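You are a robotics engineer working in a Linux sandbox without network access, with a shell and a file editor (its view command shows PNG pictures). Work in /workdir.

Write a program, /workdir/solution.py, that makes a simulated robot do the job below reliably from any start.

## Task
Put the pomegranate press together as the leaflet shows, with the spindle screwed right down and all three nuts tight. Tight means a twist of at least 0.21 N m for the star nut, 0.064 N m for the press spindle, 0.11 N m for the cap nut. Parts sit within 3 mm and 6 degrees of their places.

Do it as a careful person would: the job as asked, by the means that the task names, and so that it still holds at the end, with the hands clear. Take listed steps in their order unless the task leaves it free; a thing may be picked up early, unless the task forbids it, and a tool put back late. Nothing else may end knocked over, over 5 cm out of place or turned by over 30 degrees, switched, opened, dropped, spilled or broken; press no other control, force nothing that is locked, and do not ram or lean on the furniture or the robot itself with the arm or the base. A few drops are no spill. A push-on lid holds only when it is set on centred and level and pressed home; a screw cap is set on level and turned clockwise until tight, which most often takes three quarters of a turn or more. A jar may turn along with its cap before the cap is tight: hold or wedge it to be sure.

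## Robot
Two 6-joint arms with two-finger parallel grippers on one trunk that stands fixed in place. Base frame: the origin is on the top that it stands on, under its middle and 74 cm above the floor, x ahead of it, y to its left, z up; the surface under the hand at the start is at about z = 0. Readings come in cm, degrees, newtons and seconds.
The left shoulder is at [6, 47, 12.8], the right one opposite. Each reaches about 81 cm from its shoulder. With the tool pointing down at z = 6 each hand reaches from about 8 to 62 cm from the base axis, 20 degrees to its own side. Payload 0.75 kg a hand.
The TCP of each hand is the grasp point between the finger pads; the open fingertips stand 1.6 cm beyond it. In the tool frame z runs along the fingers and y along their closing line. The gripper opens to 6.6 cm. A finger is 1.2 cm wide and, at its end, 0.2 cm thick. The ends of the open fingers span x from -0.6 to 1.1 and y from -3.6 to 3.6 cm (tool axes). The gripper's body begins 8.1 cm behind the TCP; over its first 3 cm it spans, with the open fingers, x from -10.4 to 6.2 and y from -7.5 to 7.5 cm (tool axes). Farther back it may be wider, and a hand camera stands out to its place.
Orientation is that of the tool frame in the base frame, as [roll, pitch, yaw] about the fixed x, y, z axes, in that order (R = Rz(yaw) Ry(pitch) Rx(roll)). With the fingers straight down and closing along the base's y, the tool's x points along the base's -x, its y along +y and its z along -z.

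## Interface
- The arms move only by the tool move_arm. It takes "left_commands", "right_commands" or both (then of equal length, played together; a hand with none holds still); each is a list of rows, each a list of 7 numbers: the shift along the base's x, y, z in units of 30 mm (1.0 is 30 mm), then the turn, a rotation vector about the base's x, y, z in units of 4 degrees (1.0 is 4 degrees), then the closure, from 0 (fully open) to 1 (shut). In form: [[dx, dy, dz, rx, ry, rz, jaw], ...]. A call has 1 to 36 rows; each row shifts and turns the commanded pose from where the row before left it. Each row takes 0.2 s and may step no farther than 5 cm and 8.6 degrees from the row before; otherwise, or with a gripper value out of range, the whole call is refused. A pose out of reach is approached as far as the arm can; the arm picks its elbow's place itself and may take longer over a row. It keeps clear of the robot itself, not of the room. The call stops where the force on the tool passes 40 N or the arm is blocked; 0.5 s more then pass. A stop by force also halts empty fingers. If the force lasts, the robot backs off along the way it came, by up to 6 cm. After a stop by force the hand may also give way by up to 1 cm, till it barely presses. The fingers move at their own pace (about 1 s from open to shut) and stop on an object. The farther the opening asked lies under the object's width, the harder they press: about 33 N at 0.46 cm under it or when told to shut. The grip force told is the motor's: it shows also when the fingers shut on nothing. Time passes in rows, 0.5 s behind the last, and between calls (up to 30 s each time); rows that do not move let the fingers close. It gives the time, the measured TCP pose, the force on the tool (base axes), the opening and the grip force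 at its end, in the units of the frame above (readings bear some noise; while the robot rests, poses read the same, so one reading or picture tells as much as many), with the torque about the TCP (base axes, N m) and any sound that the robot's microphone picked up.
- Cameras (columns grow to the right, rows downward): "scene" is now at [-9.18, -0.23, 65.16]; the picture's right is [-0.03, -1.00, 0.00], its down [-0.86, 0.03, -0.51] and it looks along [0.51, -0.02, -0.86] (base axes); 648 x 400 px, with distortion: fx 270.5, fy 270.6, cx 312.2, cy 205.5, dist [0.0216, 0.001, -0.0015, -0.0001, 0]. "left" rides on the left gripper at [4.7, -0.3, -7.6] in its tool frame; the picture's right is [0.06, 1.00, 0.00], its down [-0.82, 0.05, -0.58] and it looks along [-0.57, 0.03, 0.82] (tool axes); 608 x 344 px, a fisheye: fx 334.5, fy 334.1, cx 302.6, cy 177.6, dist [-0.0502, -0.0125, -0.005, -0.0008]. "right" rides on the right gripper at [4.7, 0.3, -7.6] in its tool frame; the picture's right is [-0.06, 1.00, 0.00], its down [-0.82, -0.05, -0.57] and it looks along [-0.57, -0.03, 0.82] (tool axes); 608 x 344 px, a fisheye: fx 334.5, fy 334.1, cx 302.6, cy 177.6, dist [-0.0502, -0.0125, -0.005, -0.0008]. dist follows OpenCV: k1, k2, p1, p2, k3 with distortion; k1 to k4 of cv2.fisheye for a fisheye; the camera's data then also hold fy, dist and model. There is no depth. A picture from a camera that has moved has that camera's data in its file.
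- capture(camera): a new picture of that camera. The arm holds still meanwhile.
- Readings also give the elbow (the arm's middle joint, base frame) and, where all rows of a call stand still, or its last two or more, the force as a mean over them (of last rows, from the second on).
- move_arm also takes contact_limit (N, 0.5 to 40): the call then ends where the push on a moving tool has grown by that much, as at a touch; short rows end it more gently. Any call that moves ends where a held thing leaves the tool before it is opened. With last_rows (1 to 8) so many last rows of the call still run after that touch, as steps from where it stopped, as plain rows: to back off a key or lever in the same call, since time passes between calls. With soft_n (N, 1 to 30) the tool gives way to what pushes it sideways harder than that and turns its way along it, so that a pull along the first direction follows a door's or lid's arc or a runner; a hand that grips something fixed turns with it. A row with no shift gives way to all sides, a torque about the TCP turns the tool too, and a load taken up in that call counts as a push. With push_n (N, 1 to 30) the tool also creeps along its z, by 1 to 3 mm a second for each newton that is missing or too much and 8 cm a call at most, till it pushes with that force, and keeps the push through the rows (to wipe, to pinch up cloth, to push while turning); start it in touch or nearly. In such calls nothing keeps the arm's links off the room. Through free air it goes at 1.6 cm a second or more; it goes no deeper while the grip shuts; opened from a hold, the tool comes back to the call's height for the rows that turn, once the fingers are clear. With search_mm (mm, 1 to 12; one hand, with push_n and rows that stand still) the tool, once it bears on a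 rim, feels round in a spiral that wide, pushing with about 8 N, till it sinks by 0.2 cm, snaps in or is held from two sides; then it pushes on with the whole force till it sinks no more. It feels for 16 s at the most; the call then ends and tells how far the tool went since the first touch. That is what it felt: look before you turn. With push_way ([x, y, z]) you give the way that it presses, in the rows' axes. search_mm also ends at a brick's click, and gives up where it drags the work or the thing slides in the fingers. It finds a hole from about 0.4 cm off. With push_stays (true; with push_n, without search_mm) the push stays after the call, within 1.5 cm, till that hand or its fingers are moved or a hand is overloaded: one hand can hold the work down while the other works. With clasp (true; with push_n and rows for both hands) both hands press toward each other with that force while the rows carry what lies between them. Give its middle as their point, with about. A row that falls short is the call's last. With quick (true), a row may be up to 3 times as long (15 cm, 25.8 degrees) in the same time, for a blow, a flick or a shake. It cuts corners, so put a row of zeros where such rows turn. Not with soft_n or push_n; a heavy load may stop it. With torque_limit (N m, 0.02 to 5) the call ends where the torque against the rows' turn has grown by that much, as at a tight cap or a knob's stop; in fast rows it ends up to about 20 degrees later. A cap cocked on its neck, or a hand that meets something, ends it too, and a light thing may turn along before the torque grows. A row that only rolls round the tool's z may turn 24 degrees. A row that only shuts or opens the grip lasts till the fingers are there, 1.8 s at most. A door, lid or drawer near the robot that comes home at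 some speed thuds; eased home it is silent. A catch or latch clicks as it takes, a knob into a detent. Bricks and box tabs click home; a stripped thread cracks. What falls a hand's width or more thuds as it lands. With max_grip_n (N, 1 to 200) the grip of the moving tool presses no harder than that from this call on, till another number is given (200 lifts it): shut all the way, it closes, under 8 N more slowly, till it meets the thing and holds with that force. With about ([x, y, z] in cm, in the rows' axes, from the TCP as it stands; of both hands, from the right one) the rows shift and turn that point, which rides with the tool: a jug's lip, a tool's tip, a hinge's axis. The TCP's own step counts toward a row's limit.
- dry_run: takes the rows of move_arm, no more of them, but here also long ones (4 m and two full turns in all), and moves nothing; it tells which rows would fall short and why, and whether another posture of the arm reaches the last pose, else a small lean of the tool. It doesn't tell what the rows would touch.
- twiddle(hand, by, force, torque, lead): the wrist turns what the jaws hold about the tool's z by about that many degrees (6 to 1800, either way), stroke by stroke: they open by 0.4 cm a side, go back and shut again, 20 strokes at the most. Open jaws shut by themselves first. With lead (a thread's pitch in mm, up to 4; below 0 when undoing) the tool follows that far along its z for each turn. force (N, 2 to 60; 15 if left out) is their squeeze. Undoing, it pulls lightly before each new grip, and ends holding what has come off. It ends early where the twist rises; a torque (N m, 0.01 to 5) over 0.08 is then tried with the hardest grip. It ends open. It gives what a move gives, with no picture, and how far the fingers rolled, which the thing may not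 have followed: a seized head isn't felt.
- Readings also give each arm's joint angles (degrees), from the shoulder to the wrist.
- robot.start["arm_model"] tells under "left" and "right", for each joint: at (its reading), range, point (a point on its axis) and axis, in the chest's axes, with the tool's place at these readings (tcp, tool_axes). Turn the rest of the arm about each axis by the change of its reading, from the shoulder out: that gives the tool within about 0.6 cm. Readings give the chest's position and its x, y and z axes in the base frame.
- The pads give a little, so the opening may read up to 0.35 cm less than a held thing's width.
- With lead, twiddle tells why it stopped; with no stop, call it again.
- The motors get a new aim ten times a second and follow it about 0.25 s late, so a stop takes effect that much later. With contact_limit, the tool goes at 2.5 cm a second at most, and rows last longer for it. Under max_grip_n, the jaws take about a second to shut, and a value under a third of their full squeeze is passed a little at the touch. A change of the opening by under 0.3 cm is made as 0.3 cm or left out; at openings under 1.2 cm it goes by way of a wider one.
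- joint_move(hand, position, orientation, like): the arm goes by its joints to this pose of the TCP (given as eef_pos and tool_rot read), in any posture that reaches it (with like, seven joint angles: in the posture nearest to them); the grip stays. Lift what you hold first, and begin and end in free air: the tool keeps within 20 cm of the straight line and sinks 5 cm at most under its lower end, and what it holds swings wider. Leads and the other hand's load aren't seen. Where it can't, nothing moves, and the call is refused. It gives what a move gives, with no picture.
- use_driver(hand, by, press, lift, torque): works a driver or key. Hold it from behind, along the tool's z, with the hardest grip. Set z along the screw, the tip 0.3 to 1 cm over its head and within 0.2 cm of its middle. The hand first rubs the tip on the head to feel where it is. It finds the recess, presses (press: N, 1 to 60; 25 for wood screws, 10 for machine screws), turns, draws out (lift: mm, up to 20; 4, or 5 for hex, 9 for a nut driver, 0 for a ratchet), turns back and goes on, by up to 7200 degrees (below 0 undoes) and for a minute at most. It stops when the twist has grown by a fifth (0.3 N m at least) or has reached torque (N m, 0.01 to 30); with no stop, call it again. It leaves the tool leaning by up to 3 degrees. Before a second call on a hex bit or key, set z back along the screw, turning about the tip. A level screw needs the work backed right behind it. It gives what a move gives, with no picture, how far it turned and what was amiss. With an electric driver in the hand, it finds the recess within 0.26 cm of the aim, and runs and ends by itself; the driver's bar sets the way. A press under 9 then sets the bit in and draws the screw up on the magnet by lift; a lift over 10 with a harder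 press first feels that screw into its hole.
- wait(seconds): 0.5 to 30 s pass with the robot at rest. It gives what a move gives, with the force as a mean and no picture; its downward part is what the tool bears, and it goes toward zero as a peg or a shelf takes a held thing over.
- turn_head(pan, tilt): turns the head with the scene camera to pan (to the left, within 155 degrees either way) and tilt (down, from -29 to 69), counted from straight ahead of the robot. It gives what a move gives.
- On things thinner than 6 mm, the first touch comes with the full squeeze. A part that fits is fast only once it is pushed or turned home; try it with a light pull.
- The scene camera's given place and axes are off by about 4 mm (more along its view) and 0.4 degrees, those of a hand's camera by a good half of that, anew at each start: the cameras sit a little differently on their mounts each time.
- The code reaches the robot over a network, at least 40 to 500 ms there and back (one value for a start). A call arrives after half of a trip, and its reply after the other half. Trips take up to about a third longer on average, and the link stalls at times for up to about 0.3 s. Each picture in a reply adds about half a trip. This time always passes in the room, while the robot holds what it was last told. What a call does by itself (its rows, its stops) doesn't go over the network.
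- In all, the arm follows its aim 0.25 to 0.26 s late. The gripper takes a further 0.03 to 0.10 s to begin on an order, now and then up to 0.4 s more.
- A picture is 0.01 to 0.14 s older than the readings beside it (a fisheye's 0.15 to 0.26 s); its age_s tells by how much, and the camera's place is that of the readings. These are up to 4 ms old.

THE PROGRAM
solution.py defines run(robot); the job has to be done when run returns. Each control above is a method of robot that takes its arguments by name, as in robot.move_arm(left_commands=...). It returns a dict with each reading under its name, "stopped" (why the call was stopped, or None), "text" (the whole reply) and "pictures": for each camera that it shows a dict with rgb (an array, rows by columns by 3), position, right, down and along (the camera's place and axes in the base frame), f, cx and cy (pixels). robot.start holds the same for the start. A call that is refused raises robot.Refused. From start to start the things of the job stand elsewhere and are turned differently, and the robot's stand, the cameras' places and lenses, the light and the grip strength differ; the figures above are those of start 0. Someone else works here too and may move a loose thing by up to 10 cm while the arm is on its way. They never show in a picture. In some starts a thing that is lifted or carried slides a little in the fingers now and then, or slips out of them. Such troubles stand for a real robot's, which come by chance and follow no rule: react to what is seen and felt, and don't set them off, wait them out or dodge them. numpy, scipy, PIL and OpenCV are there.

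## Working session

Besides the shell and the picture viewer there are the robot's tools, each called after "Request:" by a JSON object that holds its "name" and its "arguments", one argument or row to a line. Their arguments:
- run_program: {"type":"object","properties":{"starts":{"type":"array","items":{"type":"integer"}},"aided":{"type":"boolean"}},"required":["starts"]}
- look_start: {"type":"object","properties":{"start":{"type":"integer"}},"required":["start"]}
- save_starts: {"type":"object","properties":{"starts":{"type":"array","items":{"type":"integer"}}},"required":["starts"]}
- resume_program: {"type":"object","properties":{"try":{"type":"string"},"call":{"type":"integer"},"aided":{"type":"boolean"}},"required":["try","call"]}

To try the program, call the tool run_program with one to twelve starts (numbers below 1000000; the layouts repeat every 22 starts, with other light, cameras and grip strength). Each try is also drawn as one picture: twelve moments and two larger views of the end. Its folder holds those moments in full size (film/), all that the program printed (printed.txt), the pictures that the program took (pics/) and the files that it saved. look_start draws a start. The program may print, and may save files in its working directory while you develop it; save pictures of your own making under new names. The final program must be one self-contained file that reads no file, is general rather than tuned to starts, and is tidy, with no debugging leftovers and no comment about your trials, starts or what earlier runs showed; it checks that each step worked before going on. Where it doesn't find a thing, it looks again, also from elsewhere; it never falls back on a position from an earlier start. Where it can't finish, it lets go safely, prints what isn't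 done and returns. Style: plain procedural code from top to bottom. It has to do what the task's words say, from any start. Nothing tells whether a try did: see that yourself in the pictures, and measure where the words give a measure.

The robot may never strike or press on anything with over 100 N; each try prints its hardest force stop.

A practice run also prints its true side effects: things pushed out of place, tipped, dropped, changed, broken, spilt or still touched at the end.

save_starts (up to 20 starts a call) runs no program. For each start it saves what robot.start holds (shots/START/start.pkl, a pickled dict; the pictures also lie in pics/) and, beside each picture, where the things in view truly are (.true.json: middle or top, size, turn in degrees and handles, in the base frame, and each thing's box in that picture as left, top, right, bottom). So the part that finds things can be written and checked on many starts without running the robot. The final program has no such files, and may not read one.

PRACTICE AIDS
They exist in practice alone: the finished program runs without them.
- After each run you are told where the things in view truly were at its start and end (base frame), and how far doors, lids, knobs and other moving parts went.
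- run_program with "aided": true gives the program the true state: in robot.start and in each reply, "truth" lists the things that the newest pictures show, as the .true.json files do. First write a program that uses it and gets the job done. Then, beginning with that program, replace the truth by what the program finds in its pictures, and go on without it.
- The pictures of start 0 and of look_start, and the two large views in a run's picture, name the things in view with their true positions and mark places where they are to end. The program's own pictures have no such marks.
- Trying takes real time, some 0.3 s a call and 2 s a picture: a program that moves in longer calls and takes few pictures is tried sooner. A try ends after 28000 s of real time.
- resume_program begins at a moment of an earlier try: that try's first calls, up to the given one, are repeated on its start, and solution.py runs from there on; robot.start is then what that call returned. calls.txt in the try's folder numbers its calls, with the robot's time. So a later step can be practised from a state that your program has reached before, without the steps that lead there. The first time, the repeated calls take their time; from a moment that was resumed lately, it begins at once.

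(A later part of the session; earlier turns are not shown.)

```bash
cd /workdir && cat src/f_room.py src/g_move.py
```

```text
from c_arm import *
from d_fit import *
from e_parts import *
# ---------------------------------------------------------------- keeping clear of things

ROBOT_POSTS = [(0, 0, 6.5, 4), (-2, 0, 5, 70), (6, 47, 10.5, 4), (6, -47, 10.5, 4), (6, 47, 8, 17), (6, -47, 8, 17),
               (-8, 47, 10, 8), (-8, -47, 10, 8)]
WALL = 74.0
CRUISE = 8.0


def lattice(x, y, z, step):
    axes = [np.linspace(a, b, int(np.ceil(abs(b - a) / step)) + 1) for a, b in (x, y, z)]
    return np.stack(np.meshgrid(*axes), -1).reshape(-1, 3)


def balls(points, radius):
    """Rows of x, y, z, the reach sideways and the reach downward."""
    return np.c_[points, np.full((len(points), 2), radius)]


HAND_BODY = np.vstack([balls(lattice((-2, 2), (-6.5, 6.5), (-10.5, -9.1), 1.7), 1.1),
                       balls(lattice((-9, -3), (-1, 1), (-14, -10.9), 2.0), 1.5),
                       balls(lattice((3.6, 5.4), (-0.5, 0.5), (-9, -7.4), 1.0), 1.1),
                       balls(lattice((0, 0), (0, 0), (-21, -13), 2.7), 4.0)])
FINGER = balls(np.vstack([lattice((0.02 - 0.36 * back, 0.95 + 0.2 * back), (0.12, 0.12 + 0.43 * min(back, 7)),
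                                  (1.55 - back, 1.55 - back), 0.5 + 0.15 * back)
                          for back in (0, 0.6, 1.3, 2.1, 3, 4, 5.2, 6.5, 8)]), 0.15)


def hand_balls(gap):
    finger = FINGER + (0, gap / 2, 0, 0, 0)
    return np.vstack([HAND_BODY, finger, finger * (1, -1, 1, 1, 1)])


def link_balls(side, q):
    upper, fore, _ = arm_links(side, q)
    return balls(np.r_[apply(upper, np.outer([12, 18, 24, 30.6], UP)), apply(fore, np.outer([6, 12, 18, 24, 30], UP))], 3.6)


def posts_of(thing):
    """Upright cylinders (x, y, radius, top) that enclose the thing."""
    T = world(thing)
    if tilt_of(T) < 20:
        return [(*apply(T, (x, y, top))[:2], radius, T[2, 3] + top) for x, y, radius, top in thing.shape.posts]
    return [(x, y, 0.6, z + 0.1) for x, y, z in apply(T, thing.shape.corners)]


def with_parts(job, holder):
    return [holder] + [thing for thing in job.things.values() if thing.parent is holder]


def in_hand(arm):
    return inv(arm.hand.T) @ world(arm.load)


def load_balls(arm):
    shape, held = arm.load.shape, in_hand(arm)
    if tilt_of(world(arm.load)) > 20:
        return balls(apply(held, shape.corners), 0.3)
    return np.array([(*apply(held, (x, y, 0)), radius, 0.1) for x, y, radius, _ in shape.posts])


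def surroundings(job, arm, ignore=(), gap=None, load=True):
    """What the arm has to keep clear of, and the hand with whatever it carries."""
    carried = [other.load for other in job.arms.values()]
    posts = ROBOT_POSTS + [post for thing in job.things.values() if thing.seen
                           and not any(thing is other for other in [*ignore, *carried]) for post in posts_of(thing)]
    other = job.arms["left" if arm.side == "right" else "right"]
    hand = hand_balls(arm.gap if gap is None else gap)
    if load and arm.load is not None:
        hand = np.r_[hand, load_balls(arm)]
    return Record(posts=np.array(posts + job.clutter), leaflet=job.things["leaflet"], hand=hand, side=arm.side,
                  other=np.r_[link_balls(other.side, other.q), balls(apply(hand_pose(other), np.outer([-2, -9, -16], UP)), 8)])


def clearance(room, T, floor=-9.0):
    """The least distance between the arm, with its tool at T, and its surroundings or a floor at this height."""
    q = inverse(room.side, T)
    if q is None:
        return -9.0
    moving = np.r_[np.c_[apply(T, room.hand[:, :3]), room.hand[:, 3:]], link_balls(room.side, q)[4:]]
    x, y, z, radius, drop = moving.T
    low = z - drop
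    posts = room.posts[room.posts[:, 3] > low.min() - 6]
    posts = posts[norm(posts[:, :2] - T[:2, 3]) - posts[:, 2] < norm(moving[:, :2] - T[:2, 3]).max() + 8]
    gaps = np.maximum(np.hypot(x[:, None] - posts[:, 0], y[:, None] - posts[:, 1]) - posts[:, 2] - radius[:, None],
                      low[:, None] - posts[:, 3])
    deep, aside, _ = apply(inv(room.leaflet.T), moving[:, :3]).T
    leaflet = np.max([0.5 * z - 0.866 * deep, np.abs(aside) - LEAFLET[1], z - LEAFLET[2]], axis=0) - radius
    coarse = moving[radius > 1]
    arms = norm(coarse[:, None, :3] - room.other[:, :3]) - coarse[:, 3:4] - room.other[:, 3] - 2
    return float(min(gaps.min(initial=10.0), leaflet.min(), (WALL - x - radius).min(), low.min() - floor,
                     low[drop > 1].min() - 0.5, arms.min()))


def joint_path(a, b):
    steps = max(np.abs(b - a) / (3, 3, 3, 6, 5, 6.5))
    return list(np.linspace(a, b, int(np.ceil(steps)) + 1)[1:])


def line_path(arm, start, goal, step=1.0):
    """Motor angles along a straight line of the tool, or None where the arm can't follow it."""
    turn = rotvec(goal @ inv(start))
    count = max(1, int(np.ceil(max(norm(goal[:3, 3] - start[:3, 3]) / step, norm(turn) / 4))))
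    path = [motor_angles(arm, pose(start[:3, 3] + (goal - start)[:3, 3] * t, rot(turn * t) @ start[:3, :3]))
            for t in np.arange(1, count + 1) / count]
    if any(q is None for q in path) or not within_limits(path[-1]) or np.abs(np.diff(path, axis=0)).max(initial=0) > 40:
        return None
    return path


def is_free(arm, room, path, margin):
    order = sorted(range(len(path)), key=lambda k: k % 4)
    return all(clearance(room, true_pose(arm, path[k]), CRUISE - margin) > margin for k in order)


def ways_out(arm, room, T, margin):
    """Short paths from T up into free air, each a list of motor angles that begins at T."""
    first = motor_angles(arm, T)
    inward = unit((SHOULDER[arm.side] - T[:3, 3]) * (1, 1, 0))
    ways = [[first]] if is_free(arm, room, [first], margin) else []
    for direction in (UP, -T[:3, 2], unit(UP + 0.5 * inward), unit(UP + 1.5 * inward)):
        way, least, kept = [first], clearance(room, T), -6
        for distance in np.arange(1.5, 27, 1.5):
            step = shifted(T, direction * distance)
            q = motor_angles(arm, step)
            room_left = clearance(room, step) if within_limits(q, -1.5) else -9
            if room_left < min(margin, least - 0.15):
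                break
            way, least = way + [q], max(least, room_left)
            if distance >= kept + 6 and is_free(arm, room, [q], margin):
                ways.append(way)
                kept = distance
    return sorted(ways, key=len)


def plan(arm, room, goal, margin=1.8):
    """Motor angles that take the tool to the goal without touching anything, or None."""
    if not within_limits(motor_angles(arm, goal)):
        return None
    outs, ins = ways_out(arm, room, hand_pose(arm), margin), ways_out(arm, room, goal, margin)
    pairs = sorted(((a, b) for a in outs for b in ins), key=lambda pair: len(pair[0]) + len(pair[1]))
    for out, back in pairs[:30] + pairs[30::3]:
        middle = joint_path(out[-1], back[-1])
        if is_free(arm, room, middle, margin):
            return out[1:] + middle + back[-2::-1]
    for out, back in pairs[::-7][:8]:
        for shoulder, elbow, pitch in ((-15, 85, 105), (-30, 90, 100), (0, 70, 90)):
            high = [np.array([q[0], shoulder, elbow, 0, pitch, q[5]]) for q in (out[-1], back[-1])]
            middle = joint_path(out[-1], high[0]) + joint_path(*high) + joint_path(high[1], back[-1])
            if is_free(arm, room, middle, margin):
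                return out[1:] + middle + back[-2::-1]
    return None
from f_room import *
# ---------------------------------------------------------------- moving the arms

FULL_GAP = 6.6
JOINT_PLAY = np.array([0.1, 1.0, 0.4, 0.13, 0.18, 0.16])
BEARS_WEIGHT = np.array([0, 1, 1, 0, 0, 0])


class Trouble(Exception):
    """A step did not work; the job goes on by trying it afresh."""


def new_arm(start, side):
    T = read_pose(start, side)
    told = inv(T) @ camera_pose(start["pictures"][side])
    return Record(side=side, q=inverse(side, T), aim=T, aim_known=False, jaw=0.0, gap=start[side + "_finger_gap"],
                  errors=np.zeros(12), told_mount=told, mount=told, calibrated=False, sag=np.array([0, 0.8, 0.3, 0, 0, 0]),
                  play=JOINT_PLAY.copy(), load=None, load_gap=0.0, hand=frame(T))


def command(job, name, **arguments):
    """Calls the robot and takes over its readings."""
    try:
        job.reply = getattr(job.robot, name)(**arguments)
    except job.robot.Refused as refusal:
        raise Trouble(f"{name} was refused: {refusal}")
    for side, arm in job.arms.items():
        q = inverse(side, read_pose(job.reply, side))
        arm.q = arm.q if q is None else q
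        arm.gap = job.reply[side + "_finger_gap"]
        arm.hand.T = hand_pose(arm)
    for arm in job.arms.values():
        if arm.load is not None and (arm.gap < 0.5 * arm.load_gap or "left the tool" in (job.reply["stopped"] or "")):
            thing, arm.load = arm.load, None
            thing.T, thing.parent, thing.seen = flat(*world(thing)[:2, 3]), None, False
            lose_aim(arm)
            raise Trouble(f"{thing.name} slipped out of the fingers")
    return job.reply


def lose_aim(arm):
    """The robot has chosen its commanded pose itself; it lies near the pose that was reached."""
    arm.aim, arm.aim_known = forward(arm.side, arm.q - arm.sag), False


def regain_aim(job, arm):
    """Gives the arm a known commanded pose again. Only in free air."""
    aim = forward(arm.side, np.clip(arm.q - arm.sag * BEARS_WEIGHT, JOINT_LOW, JOINT_HIGH))
    angles = Rotation.from_matrix(aim[:3, :3]).as_euler("xyz", degrees=True)
    try:
        command(job, "joint_move", hand=arm.side, position=aim[:3, 3].tolist(), orientation=angles.tolist(),
                like=job.reply[arm.side + "_joint angles"])
    except Trouble:
        return
    arm.aim, arm.aim_known, arm.sag = aim, True, arm.sag * BEARS_WEIGHT


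def play(job, arm, rows, **options):
    """False if the robot stopped or fell short."""
    for k in range(0, len(rows), 36):
        reply = command(job, "move_arm", **{arm.side + "_commands": rows[k:k + 36]}, **options)
        if reply["stopped"] or "short" in reply["text"]:
            lose_aim(arm)
            return False
    return True


def send(job, arm, poses, **options):
    """Plays these commanded poses."""
    rows = []
    for T in poses:
        shift, turn = (T - arm.aim)[:3, 3], rotvec(T @ inv(arm.aim))
        parts = int(max(norm(shift) / 4.8, norm(turn) / 8.3)) + 1
        rows += [[*map(float, np.r_[shift / 3, turn / 4] / parts), float(arm.jaw)]] * parts
        arm.aim = T
    return play(job, arm, rows, **options)


def roll(job, arm, degrees, rate=23.0, **options):
    """Turns the tool about its own axis, by so many degrees a row at the most. Above zero screws in."""
    count = int(abs(degrees) / (rate if arm.aim_known else min(rate, 8.3))) + 1
    row = [0.0, 0.0, 0.0, *map(float, arm.aim[:3, 2] * degrees / count / 4), float(arm.jaw)]
    arm.aim = arm.aim @ spin(degrees)
    return play(job, arm, [row] * count, **options)


def follow(job, arm, path, free=True, **options):
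    """Drives through the motor angles, aiming beyond them by what each joint's friction holds back."""
    ways = np.clip(np.diff([arm.q] + path, axis=0) / 0.04, -1, 1)
    for k in range(1, len(ways)):
        ways[k] = np.where(ways[k] == 0, ways[k - 1], ways[k])
    aims = [q - arm.sag + way * arm.play for q, way in zip([arm.q] + path, [ways[0], *ways])]
    aims += [aims[-1]] * 2 + [path[-1] - arm.sag] * free
    done = send(job, arm, [forward(arm.side, q) for q in aims], **options)
    if done and free:
        surprise = (arm.q - path[-1]) * (np.abs(ways[-1]) == 1)
        arm.sag += surprise * np.maximum(0.6 * BEARS_WEIGHT, 0.1 if arm.aim_known else 0.5)
        arm.play = np.clip(arm.play - surprise * ways[-1] * (0.05 + 0.15 * BEARS_WEIGHT), 0.4 * JOINT_PLAY, 2.5 * JOINT_PLAY)
    return done


def relax(job, arm):
    """Aims at the middle of the joints' play, so that the arm neither presses nor creeps."""
    send(job, arm, [forward(arm.side, arm.q - arm.sag)])


def miss(arm, goal, point=(0, 0, 0), q=None):
    now = true_pose(arm, arm.q if q is None else q)
    return np.r_[apply(goal, point) - apply(now, point), rotvec(goal @ inv(now))]


def settle(job, arm, goal, point=(0, 0, 0), tolerance=0.05):
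    """Brings a point of the tool to its place; the last small corrections are left to the wrist and shoulder."""
    fine, weights = [1, 3, 4, 5], np.array([1, 1, 0.3, 0.02, 0.02, 0.1])
    for attempt in range(7):
        error = miss(arm, goal, point)
        if norm(error * weights) < tolerance * max(1, 0.35 * attempt):
            return True
        if norm(error[:2]) > 0.3 or abs(error[2]) > 0.6 or norm(error[3:5]) > 0.8:
            q = motor_angles(arm, goal)
        else:
            J = np.array([error - miss(arm, goal, point, arm.q + np.eye(6)[j] * 0.1) for j in fine]) / 0.1
            step = np.linalg.lstsq(J.T * weights[:, None], error * weights, rcond=0.02)[0]
            q = arm.q.copy()
            q[fine] += np.clip(step, -1, 1) * (np.abs(step) > (0.1, 0.05, 0.05, 0.15))
        if q is None or not follow(job, arm, [q]):
            break
    return False


def slide(job, arm, goal, step=1.0, **options):
    """A straight move of the tool."""
    path = line_path(arm, hand_pose(arm), goal, step)
    if path is None:
        raise Trouble("a straight move is out of reach")
    return follow(job, arm, path, **options)


def travel(job, arm, goal, ignore=()):
    """A move through free air, round whatever is in the way."""
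    for _ in range(3):
        room = surroundings(job, arm, ignore)
        drifted = not arm.aim_known or norm(arm.sag * (1 - BEARS_WEIGHT)) > 0.3
        if drifted and clearance(room, hand_pose(arm)) > 2.0:
            regain_aim(job, arm)
        margins = (1.8, 0.9) if arm.calibrated else (3.5, 2.5)
        path = plan(arm, room, goal, margins[0]) or plan(arm, room, goal, margins[1])
        if path is None:
            break
        if follow(job, arm, path):
            return
    raise Trouble("no free way to a pose")


def approach(job, arm, goal, ignore=()):
    """A straight move where that is free, else one round what is in the way."""
    room, path = surroundings(job, arm, ignore), line_path(arm, hand_pose(arm), goal)
    if path is not None and all(clearance(room, true_pose(arm, q)) > 0.4 for q in path):
        follow(job, arm, path)
    else:
        travel(job, arm, goal, ignore)


def rise(job, arm, height):
    """Lifts the tool straight up, as far as it reaches."""
    goal = raised(hand_pose(arm), height)
    while line_path(arm, hand_pose(arm), goal) is None and miss(arm, goal)[2] > 0.5:
        goal = raised(goal, -0.3)
    for _ in range(3):
        slide(job, arm, goal, 0.6)
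        if miss(arm, goal)[2] < 0.4:
            break


def park(job, arm):
    sign = np.sign(SHOULDER[arm.side][1])
    goal = tool_pose((27, 54 * sign, 27), 18 * sign)
    if norm(miss(arm, goal)[:3]) > 3:
        travel(job, arm, goal)


def set_gap(job, arm, gap, force=200):
    arm.jaw = float(np.clip(1 - gap / FULL_GAP, 0, 1))
    for _ in range(4):
        before = arm.gap
        send(job, arm, [arm.aim] * 2, max_grip_n=force)
        if abs(arm.gap - gap) < 0.12 or abs(arm.gap - before) < 0.03:
            break
```

```bash
cd /workdir && cat src/h_look.py src/i_find.py
```

```text
from g_move import *
from scipy.optimize import least_squares
# ---------------------------------------------------------------- measuring with the hand cameras

FINGER_OUTLINE = np.array([(-3.3, 0.88, -7.2), (-0.1, 0, 1.66), (0.9, 0, 1.7), (0.85, 0.25, 1.62), (1.76, 2.15, -2.85),
                           (2.54, 2.0, -4.29), (2.54, 2.6, -4.29), (3.2, 3.0, -5.6), (2.0, 5.0, -8.1), (0, 3, -9.5)])


def finger_shape(sign):
    shape = new_shape()
    for a, b, count in (((1.0, -0.009, 1.699), (-0.133, -0.02, 1.686), 6), ((-0.133, -0.02, 1.686), (-2.572, 0.661, -5), 24),
                        ((0.881, 0.323, 1.5), (1.682, 2.027, -2.5), 20), ((2.559, 1.6, -4.332), (2.559, 2.2, -4.332), 4)):
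        add_line(shape, np.multiply(a, (1, sign, 1)), np.multiply(b, (1, sign, 1)), count)
    return shape


def finger_mask(lens, mount, gap):
    mask = np.zeros(lens.size[::-1], np.uint8)
    outline = np.linspace(FINGER_OUTLINE, np.roll(FINGER_OUTLINE, -1, 0), 8, endpoint=False, axis=1).reshape(-1, 3)
    for sign in (-1, 1):
        pixels = project(lens, apply(inv(mount), (outline + (0, gap / 2, 0)) * (1, sign, 1)))
        cv2.fillPoly(mask, [np.round(pixels * 8).astype(np.int32)], 1, shift=3)
    return cv2.dilate(mask, np.ones((5, 5), np.uint8)).astype(np.float32)


def hand_view(job, arm):
    picture = job.robot.capture(camera=arm.side)["pictures"][arm.side]
    q = inverse(arm.side, camera_pose(picture) @ inv(arm.told_mount))
    arm.q = arm.q if q is None else q
    arm.hand.T = hand_pose(arm)
    view = make_view(picture, frame(arm.hand.T @ arm.mount))
    view.mask = finger_mask(view.lens, arm.mount, arm.gap)
    return view


def looking_at(arm, point, distance, azimuth, lean=0.0, bank=0.0):
    """The tool pose that shows the point between the fingers."""
    T = tool_pose((0, 0, 0), azimuth, lean) @ pose(R=rot((bank, 0, 0)))
    return shifted(T, point - apply(T @ arm.mount, (0, 0, distance)))


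def calibrate_mount(job, arm):
    """Finds where the camera really sits from the edges of the fingers at several openings."""
    camera = frame(arm.told_mount, (0.17, 0.17, 0.3, 0.17, 0.17, 0.17))
    sights = []
    for gap in (3.0, 4.8, FULL_GAP):
        set_gap(job, arm, gap)
        relax(job, arm)
        view = make_view(job.robot.capture(camera=arm.side)["pictures"][arm.side], camera)
        sights.append((view, [frame(pose((0, sign * arm.gap / 2, 0)), shape=finger_shape(sign)) for sign in (-1, 1)], []))
    fit(sights, (25, 14, 8, 4, 2))
    arm.mount = camera.T


def shift_scores(view, edges, reach):
    """For each shift of the edges in the picture, how well they then lie on edges that run the same way."""
    if not hasattr(view, "slopes"):
        clear = 1 if view.mask is None else 1 - view.mask[..., None]
        soft = 10 * view.light ** (0.5 / GAMMA)
        view.slopes = [cv2.Sobel(soft, -1, dx, 1 - dx) / 8 * clear for dx in (1, 0)]
    gx, gy = (cv2.copyMakeBorder(g, *[reach] * 4, cv2.BORDER_CONSTANT) for g in view.slopes)
    some = slice(None, None, len(edges.index) // 130 + 1)
    scores = []
    for (x, y), (a, b) in zip(np.round(edges.pixels[some]).astype(int), edges.normals[some]):
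        X, Y = (g[y:y + 2 * reach + 1, x:x + 2 * reach + 1] for g in (gx, gy))
        strength = np.maximum(norm(X * a + Y * b) - norm(X * b - Y * a), 0)
        scores.append(strength / (strength + 6))
    return cv2.GaussianBlur(np.mean(scores, 0), (0, 0), 1.2)


def search(view, body, bodies, solids, radius, turns=(0,)):
    """Moves the frame that carries the bodies to where their edges match best, and refines it. Gives the match."""
    start, camera = body.T, world(view.camera)
    guesses = []
    for turn in turns:
        body.T = start @ spin(turn)
        found = [visible_edges(view, other, bodies + solids) for other in bodies]
        edges = Record(**{key: np.concatenate([getattr(e, key) for e in found]) for key in ("index", "pixels", "normals")})
        if len(edges.index) < 10:
            continue
        middle = np.vstack([apply(world(e.body), e.points) for e in found]).mean(0)
        reach = int(min(radius * view.lens.f[0] / norm(middle - camera[:3, 3]), 60)) + 2
        scores = shift_scores(view, edges, reach)
        rows, columns = np.nonzero(scores == cv2.dilate(scores, np.ones((5, 5))))
        for k in np.argsort(-scores[rows, columns])[:3]:
            ray = camera[:3, :3] @ pixel_rays(view.lens, pixels_of(view, middle) + (columns[k] - reach, rows[k] - reach))[0]
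            sight = middle - camera[:3, 3]
            shift = ray * (sight[2] / ray[2] if unit(sight)[2] < -0.5 else norm(sight)) - sight
            above = np.eye(4) if body.parent is None else world(body.parent)
            guesses.append((scores[rows[k], columns[k]], inv(above) @ shifted(world(body), shift)))
    guesses.sort(key=lambda guess: -guess[0])
    best = 0.0, start, None
    for score, T in guesses[:4]:
        if score > 0.7 * guesses[0][0]:
            body.T = T
            fit([(view, bodies, solids)], (6, 3, 2))
            best = max(best, (agreement(view, bodies, solids), body.T, body.covariance), key=lambda found: found[0])
    _, body.T, body.covariance = best
    return best[0]


def solve_errors(arm, mark, sightings):
    """Joint offsets and gains, and the mark's place, that explain all sightings of it. Gives each one's misfit."""
    first = mark.T

    def misfits(x):
        arm.errors, mark.T = x[:12], first @ flat(x[12], x[13], 0, x[14])
        return np.array([weight @ as_six(inv(true_pose(arm, q) @ seen) @ mark.T) for q, seen, weight in sightings])

    spread = np.r_[0.7, 0.7, 0.7, 2, 2.5, 4, np.full(6, 0.8), 1, 1, 3]
    x = least_squares(lambda x: np.r_[misfits(x).ravel(), x / spread], np.zeros(15), loss="soft_l1", f_scale=1.5).x
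    return norm(misfits(x))


def calibrate_arm(job, arm, mark, count):
    """Looks at a thing from well spread postures to learn how the tool's true pose differs from the read one."""
    set_gap(job, arm, FULL_GAP)
    room = surroundings(job, arm)
    large = mark.kind == "base"
    centre = apply(mark.T, (0, -2, 4) if large else (0, 0, 1))
    toward = bearing(centre - SHOULDER[arm.side])
    poses = [looking_at(arm, centre, distance, toward + azimuth, lean, bank) for distance in ((26, 32) if large else (21, 26))
             for azimuth in range(-120, 121, 30) for lean in (-10, 10, 30, 45) for bank in (-12, 12)]
    poses = [(motor_angles(arm, T), T) for T in poses]
    poses = [(q, T) for q, T in poses if within_limits(q, 4) and abs(q[3]) < 50 and clearance(room, T, 3) > 4]
    sightings, visited = [], [arm.q]
    for _ in range(2 * count):
        if not poses or len(sightings) >= count:
            break
        spread = [min(norm((q - v) * (2, 2, 1, 2, 1, 0.5)) for v in visited) for q, _ in poses]
        q, T = poses.pop(int(np.argmax(spread)))
        try:
            travel(job, arm, T)
        except Trouble:
            continue
        visited.append(q)
        view = hand_view(job, arm)
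        mark.T = flat(*mark.T[:2, 3], 0, yaw_of(mark.T))
        seen = frame(mark.T, (2, 2, 1, 3, 3, 6), shape=mark.shape)
        carried = [frame(thing.T, parent=seen, shape=thing.shape) for thing in job.things.values() if thing.parent is mark]
        first = len(sightings) < 2
        if search(view, seen, [seen] + carried, [], 4.5 if first else 2, range(-12, 13, 4) if first else (-2, 2)) > 0.3:
            doubt = 2 * seen.covariance + np.diag(np.square([0.1, 0.1, 0.1, 0.25, 0.25, 0.35]))
            sightings.append((arm.q, inv(arm.hand.T) @ seen.T, np.linalg.cholesky(np.linalg.inv(doubt)).T))
            misfits = solve_errors(arm, mark, sightings)
    if len(sightings) < 3 or np.median(misfits) > 5:
        raise Trouble(f"the {mark.kind} was not seen well enough to calibrate the {arm.side} arm")
    arm.calibrated = True
    print('  calibrated', arm.side, misfits, arm.errors)  #DBG
from h_look import *
from scipy.ndimage import binary_fill_holes, maximum_filter
# ---------------------------------------------------------------- finding things on the table

CELL = 0.3
TABLE = np.stack(np.meshgrid(np.arange(-4, 74, CELL), np.arange(-75, 52, CELL), [0.0], indexing="ij"), -1)[:, :, 0]


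def look(colour, level, turns=(0,), rest=np.eye(4), least=0.19, perch=0.0):
    """colour: (low, high) of brightness, redness and yellowness against the table's; level: the height of the outline;
    rest: how it lies; least: the score that counts as a find; perch: the height of things that it may lie on."""
    return Record(low=np.array(colour[0]), high=np.array(colour[1]), level=level, turns=turns, rest=rest, least=least,
                  perch=perch)


RED = (-1.6, 0.3, -0.5), (0.3, 1.4, -0.1)
STEEL = (-1.2, -0.25, -0.35), (0.7, -0.08, -0.12)
PALE = (-0.5, -0.25, -0.35), (0.7, -0.06, -0.08)
SHINY = (-1.2, -0.25, -0.4), (1.0, -0.05, -0.08)
WHITE = (0.12, -0.25, -0.35), (0.9, -0.08, -0.12)
DARK = (-1.8, -0.25, -0.4), (-0.45, -0.04, -0.08)
BROWN = (-1.3, 0.06, -0.08), (-0.45, 0.25, 0.15)
SHADED = (-1.1, -0.08, -0.12), (-0.4, 0.05, 0.1)
GOLD = (-1.2, -0.05, 0.22), (0.7, 0.4, 2.0)
WOOD = (-0.5, -0.04, -0.06), (0.4, 0.05, 0.12)
ALL_ROUND = range(0, 360, 15)
LYING_SPINDLE = pose((0, 0, 1.3)) @ nod(90) @ pose((0, 0, -4.8))
LOOKS = {
    "base": look(RED, 1.3, ALL_ROUND),
    "leaflet": look(PALE, 0, (-4, 4), least=0.1),
    "rack": look(BROWN, 0.8, ALL_ROUND),
    "bar": look(RED, 1.3, range(0, 180, 10)),
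    "pan": look(STEEL, 0.8, ALL_ROUND),
    "grip": look(RED, 1.0),
    "basket": look(SHADED, 5.5),
    "disc": look(WHITE, 1.0),
    "plunger": look(DARK, 0.45),
    "catcher": look(STEEL, 2.0),
    "cup": look(PALE, 4.0),
    "star": look(DARK, 1.2),
    "cap": look(GOLD, 0.9),
    "spindle": look(SHINY, 1.3, ALL_ROUND, LYING_SPINDLE, least=0.12, perch=0.9),
    "washer": look(GOLD, 0.2, perch=1.5),
    "tube": look(SHINY, 0.8, range(0, 180, 15), pose((0, 0, 0.8)) @ nod(90) @ pose((0, 0, -4.55))),
}
LARGE = ("base", "leaflet", "rack", "bar", "pan")
ANY_TURN = {"star": (-20, 0, 20), "grip": range(-40, 41, 10)}


def tints(view):
    """Brightness, redness and yellowness of each pixel, as logarithms and against those of the wooden table."""
    if not hasattr(view, "tints"):
        r, g, b = np.moveaxis(np.log(view.light) / GAMMA, -1, 0)
        raw = np.stack([g, r - g, g - b], -1)
        pixels = pixels_of(view, TABLE[::3, ::3])
        some = sample(raw, pixels[in_picture(view.lens, pixels)])
        wood = some[np.all(np.abs(some - (4.9, 0.23, 0.35)) < (0.7, 0.11, 0.14), axis=1)]
        wood = wood[wood[:, 0] > np.median(wood[:, 0]) - 0.25] if len(wood) else np.array([(4.9, 0.23, 0.35)])
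        view.tints = (raw - np.median(wood, 0)).astype(np.float32)
        for _ in range(2):
            bare = likeness(view, *WOOD)[::4, ::4, None]
            drift = cv2.GaussianBlur(view.tints[::4, ::4] * bare, (0, 0), 6) / (cv2.GaussianBlur(bare, (0, 0), 6)[..., None] + 0.05)
            view.tints -= cv2.resize(drift, tuple(view.lens.size))
    return view.tints


def likeness(view, low, high):
    """From 0 to 1, how well each pixel lies within these tints."""
    beyond = np.maximum(np.maximum(low - tints(view), tints(view) - high), 0) / (0.12, 0.04, 0.05)
    return np.exp(-0.5 * (beyond ** 2).sum(-1)).astype(np.float32)


def shows(view, pixels):
    return in_picture(view.lens, pixels, 0) & (True if view.mask is None else sample(view.mask, pixels) < 0.5)


def from_above(view, image, level):
    """An image of this view as seen from above at one height."""
    pixels = pixels_of(view, TABLE + UP * level)
    return sample(image, pixels) * shows(view, pixels)


def on_floor(view, pixels):
    """The points of the table's plane that these pixels show."""
    camera = world(view.camera)
    rays = pixel_rays(view.lens, pixels) @ camera[:3, :3].T
    return (camera[:3, 3] + rays * camera[2, 3] / np.maximum(-rays[:, 2:], 0.01)).reshape(pixels.shape[:-1] + (3,))


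def table_edge(view):
    """Where the wooden table ends on the right."""
    wood = from_above(view, likeness(view, *WOOD), 0)[(TABLE[:, 0, 0] > 26) & (TABLE[:, 0, 0] < 66)]
    return float(TABLE[0, np.argmax(wood.mean(0) > 0.4), 1])


def middle_of(shape, T):
    corners = apply(T, shape.corners)
    return (corners.max(0) + corners.min(0)) / 2


def outline_filter(shape, T):
    """Weights that reward a colour within the shape's outline from above and punish it just outside."""
    half = int(norm(apply(T, shape.corners)[:, :2]).max() / CELL) + 6
    x, y = np.mgrid[-half:half + 1, -half:half + 1] * CELL
    eye, back = UP * 900, inv(T)
    rays = (np.stack([x, y, 0 * x], -1).reshape(-1, 3) - eye) @ T[:3, :3]
    inside = binary_fill_holes(first_hit(shape, apply(back, eye), rays).reshape(x.shape) < 9)
    around = maximum_filter(inside, 9) & ~maximum_filter(inside, 3)
    return (inside / inside.sum() - 0.8 * around / around.sum()).astype(np.float32)


def coloured_places(view, kind, spec, hidden, edge):
    """Poses at which the view has a patch with the colour and the outline of this kind of thing, the best first."""
    like, open_ = likeness(view, spec.low, spec.high), 1 - hidden.astype(np.float32)
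    guessed = cv2.GaussianBlur(like * open_, (0, 0), 2) / (cv2.GaussianBlur(open_, (0, 0), 2) + 0.05)
    image = from_above(view, np.where(hidden, guessed, like), spec.level)
    weights = outline_filter(SHAPES[kind], spec.rest)
    centre, size = ((len(weights) - 1) / 2,) * 2, weights.shape
    scores = np.array([cv2.filter2D(image, -1, cv2.warpAffine(weights, cv2.getRotationMatrix2D(centre, turn, 1), size),
                                    borderType=cv2.BORDER_CONSTANT) for turn in spec.turns])
    on_table = (TABLE[..., 1] > edge - 1) & (TABLE[..., 0] < WALL - 4)
    peaks = np.argwhere((scores == maximum_filter(scores, (3, 11, 11), mode="wrap")) & (scores > 0.15) & on_table)
    peaks = sorted(map(tuple, peaks), key=lambda peak: -scores[peak])[:40]
    return [flat(*TABLE[i, j], spec.turns[k]) @ spec.rest for k, i, j in peaks]


def match_on_table(view, thing, T, solids, radius, turns=(0,)):
    """Slides and turns a thing from the pose T till it fits the view. Gives the match and the pose."""
    turn = 0 if thing.kind in ROUND and tilt_of(T) < 20 else 10
    spot = frame(pose(middle_of(thing.shape, T)), (radius, radius, 0.1, 0.3, 0.3, turn))
    body = frame(inv(spot.T) @ T, parent=spot, shape=thing.shape)
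    body.name = thing.name  #DBG
    return search(view, spot, [body], solids, radius, turns), world(body)


def silhouette(view, solids, pixels):
    """How far off the solids are met behind these pixels; inf where none is."""
    camera = world(view.camera)
    rays, depth = pixel_rays(view.lens, pixels) @ camera[:3, :3].T, np.full(len(pixels), np.inf)
    for solid in solids:
        back = inv(world(solid))
        depth = np.minimum(depth, first_hit(solid.shape, apply(back, camera[:3, 3]), rays @ back[:3, :3].T))
    return depth


def hidden_by(view, solids):
    """The pixels that show these solids."""
    pixels = np.stack(np.meshgrid(*(np.arange(0.5, size, 2) for size in view.lens.size)), -1)
    met = silhouette(view, solids, pixels.reshape(-1, 2)).reshape(pixels.shape[:2]) < np.inf
    return np.kron(met, np.ones((2, 2), bool))


def colour_match(view, kind, T, solids, edge):
    """From 0 to 1, how well a thing at T has its own colour within its outline and bare table around it."""
    corners = pixels_of(view, apply(T, SHAPES[kind].corners))
    low, high = corners.min(0), corners.max(0)
    step = max(0.7, np.sqrt(np.prod(high - low)) / 40)
    grid = np.stack(np.meshgrid(*(np.arange(a - 7 * step, b + 7 * step, step) for a, b in zip(low, high))), -1)
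    own, others = (silhouette(view, bodies, grid.reshape(-1, 2)).reshape(grid.shape[:2])
                   for bodies in ([frame(T, shape=SHAPES[kind])], solids))
    inside, shown = binary_fill_holes(own < np.inf), shows(view, grid)
    around = maximum_filter(inside, 13) & ~maximum_filter(inside, 5) & shown & (others == np.inf)
    around &= on_floor(view, grid)[..., 1] > edge + 1
    seen = inside & shown & (others >= own)
    coloured = sample(likeness(view, LOOKS[kind].low, LOOKS[kind].high), grid)[seen].sum() / max(seen.sum(), 0.5 * inside.sum(), 1)
    bare = (sample(likeness(view, *WOOD), grid)[around].sum() + 8) / (around.sum() + 10)
    return float(coloured * bare)


def is_loose(thing):
    return thing.parent is None


def height_under(T, shape, others):
    """The height of the other things at the middle of a shape at T."""
    x, y, _ = middle_of(shape, T)
    return max([top for other in others for px, py, radius, top in posts_of(other) if np.hypot(x - px, y - py) < radius] + [0])


def sightings(job, view, thing, solids, hidden):
    """Where the view may show the thing, as (score, pose), the likeliest first."""
    spec, rack, found = LOOKS[thing.kind], job.things["rack"], []
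    poses = [(T, height_under(T, thing.shape, solids)) for T in coloured_places(view, thing.kind, spec, hidden, job.edge)]
    poses = [raised(T, height) for T, height in poses if height <= spec.perch][:7]
    racked = [rack.T @ pose(place) for place in RACK_PLACES.get(thing.kind, []) if rack.seen]
    poses += [T for T in racked if not height_under(T, thing.shape, [other for other in solids if other is not rack])]
    turns = (-5, 5) if len(spec.turns) > 1 else ANY_TURN.get(thing.kind, (0,))
    for T in poses:
        match, T = match_on_table(view, thing, T, solids, 9 if thing.kind == "leaflet" else 1.2, turns)
        if not any(norm((T[:3, 3] - place)[:2]) < 2.5 for place in thing.not_at):
            home = rack if thing.kind in RACK_PLACES else job.things["base"]
            far = norm(T[:3, 3] - home.T[:3, 3]) / 65 * (home.seen and thing.kind not in LARGE)
            found.append((match * colour_match(view, thing.kind, T, solids, job.edge) / (1 + 2 * far ** 4), T))
    return sorted(found, key=lambda sighting: -sighting[0])


def stock_rack(job):
    """Puts the tubes and washers that have not left the rack on their places there."""
    rack = job.things["rack"]
    for kind in ("tube", "washer"):
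        for number, place in enumerate(RACK_PLACES[kind], 1):
            thing = job.things[f"{kind} {number}"]
            if thing.racked:
                thing.T, thing.seen = rack.T @ pose(place), rack.seen


def assign(job, view, things):
    """Gives each of these things the sighting that suits all of them best, if there is one."""
    solids = [other for other in job.things.values() if other.seen and not any(other is thing for thing in things)]
    hidden = hidden_by(view, solids)
    seen = {thing.kind: sightings(job, view, thing, solids, hidden) for thing in things}
    places, options = [], {}
    for row, thing in enumerate(things):
        spec = LOOKS[thing.kind]
        for score, T in seen[thing.kind][::-1]:
            ray = unit(np.r_[middle_of(thing.shape, T)[:2], spec.level] - world(view.camera)[:3, 3])
            column = next((k for k, place in enumerate(places) if norm(place - ray) < 0.028), len(places))
            places[column:column + 1] = [ray]
            if score > spec.least:
                options[row, column] = score * (1.5 if thing.seen and norm((T - thing.T)[:2, 3]) < 2 else 1), T
    job.scores = {things[r].name: round(s, 2) for (r, c), (s, _) in sorted(options.items(), key=lambda o: o[1][0])}  #DBG
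    worth = np.zeros((len(things), len(places) + len(things)))
    for key, (score, _) in options.items():
        worth[key] = score
    for key in zip(*linear_sum_assignment(-worth)):
        if key in options:
            things[key[0]].seen, things[key[0]].T = True, options[key][1]


def map_clutter(job, view):
    """Posts over all that is neither bare table nor a known thing, as high as the head's view allows it to be."""
    known = [thing for thing in job.things.values() if thing.seen]
    known += [frame(pose((x, y, 0)), shape=turned([(r + 1, 0), (r + 1, min(top, 20)), (0, min(top, 20))], []))
              for x, y, r, top in ROBOT_POSTS]
    strange = (likeness(view, *WOOD) < 0.1) & ~maximum_filter(binary_fill_holes(hidden_by(view, known)), 9)
    strange = cv2.morphologyEx(strange.astype(np.float32), cv2.MORPH_OPEN, np.ones((3, 3)))
    ground = lattice((0, 70), (job.edge + 3, 58), (0, 0), 1.5)
    filled = np.array([sample(strange, pixels_of(view, ground + UP * z)) > 0.4 for z in range(27)])
    heights = np.cumprod(filled, axis=0).sum(0)
    job.clutter = [(x, y, 1.1, top if top > 24 else min(top + 1, 9)) for (x, y, _), top in zip(ground, heights) if top]
    job.clutter += [(x, job.edge - 17, 6, 14) for x in range(14, 75, 6)]


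def head_view(job, pan=0):
    command(job, "turn_head", pan=pan, tilt=56)
    picture = job.robot.capture(camera="scene")["pictures"]["scene"]
    return make_view(picture, frame(shifted(camera_pose(picture), job.head_shift)))


def follow_base(job, view, radius, turns):
    """Finds the base, with the parts on it, near its last place. Gives the match."""
    base = job.things["base"]
    base.prior, base.sigma = base.T, np.array([radius, radius, 0.1, 0.3, 0.3, 10])
    match = search(view, base, with_parts(job, base), [], radius, turns)
    base.T, base.sigma = flat(*base.T[:2, 3], 0, yaw_of(base.T)), np.zeros(6)
    return match


def survey(job, view):
    """Finds what is on the table in a picture of the head's camera."""
    solids, job.edge = [], table_edge(view)
    for kind in LARGE:
        thing = job.things[kind]
        if kind == "base" and thing.seen:
            follow_base(job, view, 11, range(-24, 25, 6))
        elif is_loose(thing) and not (kind == "leaflet" and thing.seen):
            for score, T in sightings(job, view, thing, solids, hidden_by(view, solids))[:1]:
                if score > LOOKS[kind].least:
                    thing.seen, thing.T = True, T
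        if is_loose(thing) and thing.seen:
            solids += with_parts(job, thing)
    stock_rack(job)
    assign(job, view, [thing for thing in job.things.values()
                       if is_loose(thing) and not thing.racked and thing.kind not in LARGE + ("spindle",)])
    map_clutter(job, view)


def view_of(job, arm, point):
    """Brings the hand's camera over a point of the table and takes a picture; None if it can't get there."""
    room, toward = surroundings(job, arm), bearing(point - SHOULDER[arm.side])
    for distance, lean, azimuth in itertools.product((27, 32), (-15, 0, 20), (0, -60, 60, -120, 120)):
        T = looking_at(arm, point, distance, toward + azimuth, lean)
        if within_limits(motor_angles(arm, T), 4) and clearance(room, T, 8) > 2.5 and plan(arm, room, T):
            travel(job, arm, T)
            return hand_view(job, arm)
    return None


def sweep(job, things, count):
    """Looks for things with the right hand's camera, first round the places where they are likeliest."""
    arm = job.arms["right"]
    spots = list(lattice((6, 58), (job.edge + 8, 8), (0, 0), 14))
    for _ in range(count):
        lost = [thing for thing in things if not thing.seen]
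        if not lost or not spots:
            break
        likeliest = lost[0].T[:3, 3] if lost[0].T[0, 3] < WALL else job.things["rack"].T[:3, 3] + (3, 8, 0)
        view = view_of(job, arm, spots.pop(int(np.argmin(norm(np.array(spots) - likeliest)))))
        if view is not None:
            assign(job, view, lost)
            print('  sweep', [thing.name for thing in lost], job.scores)  #DBG
```

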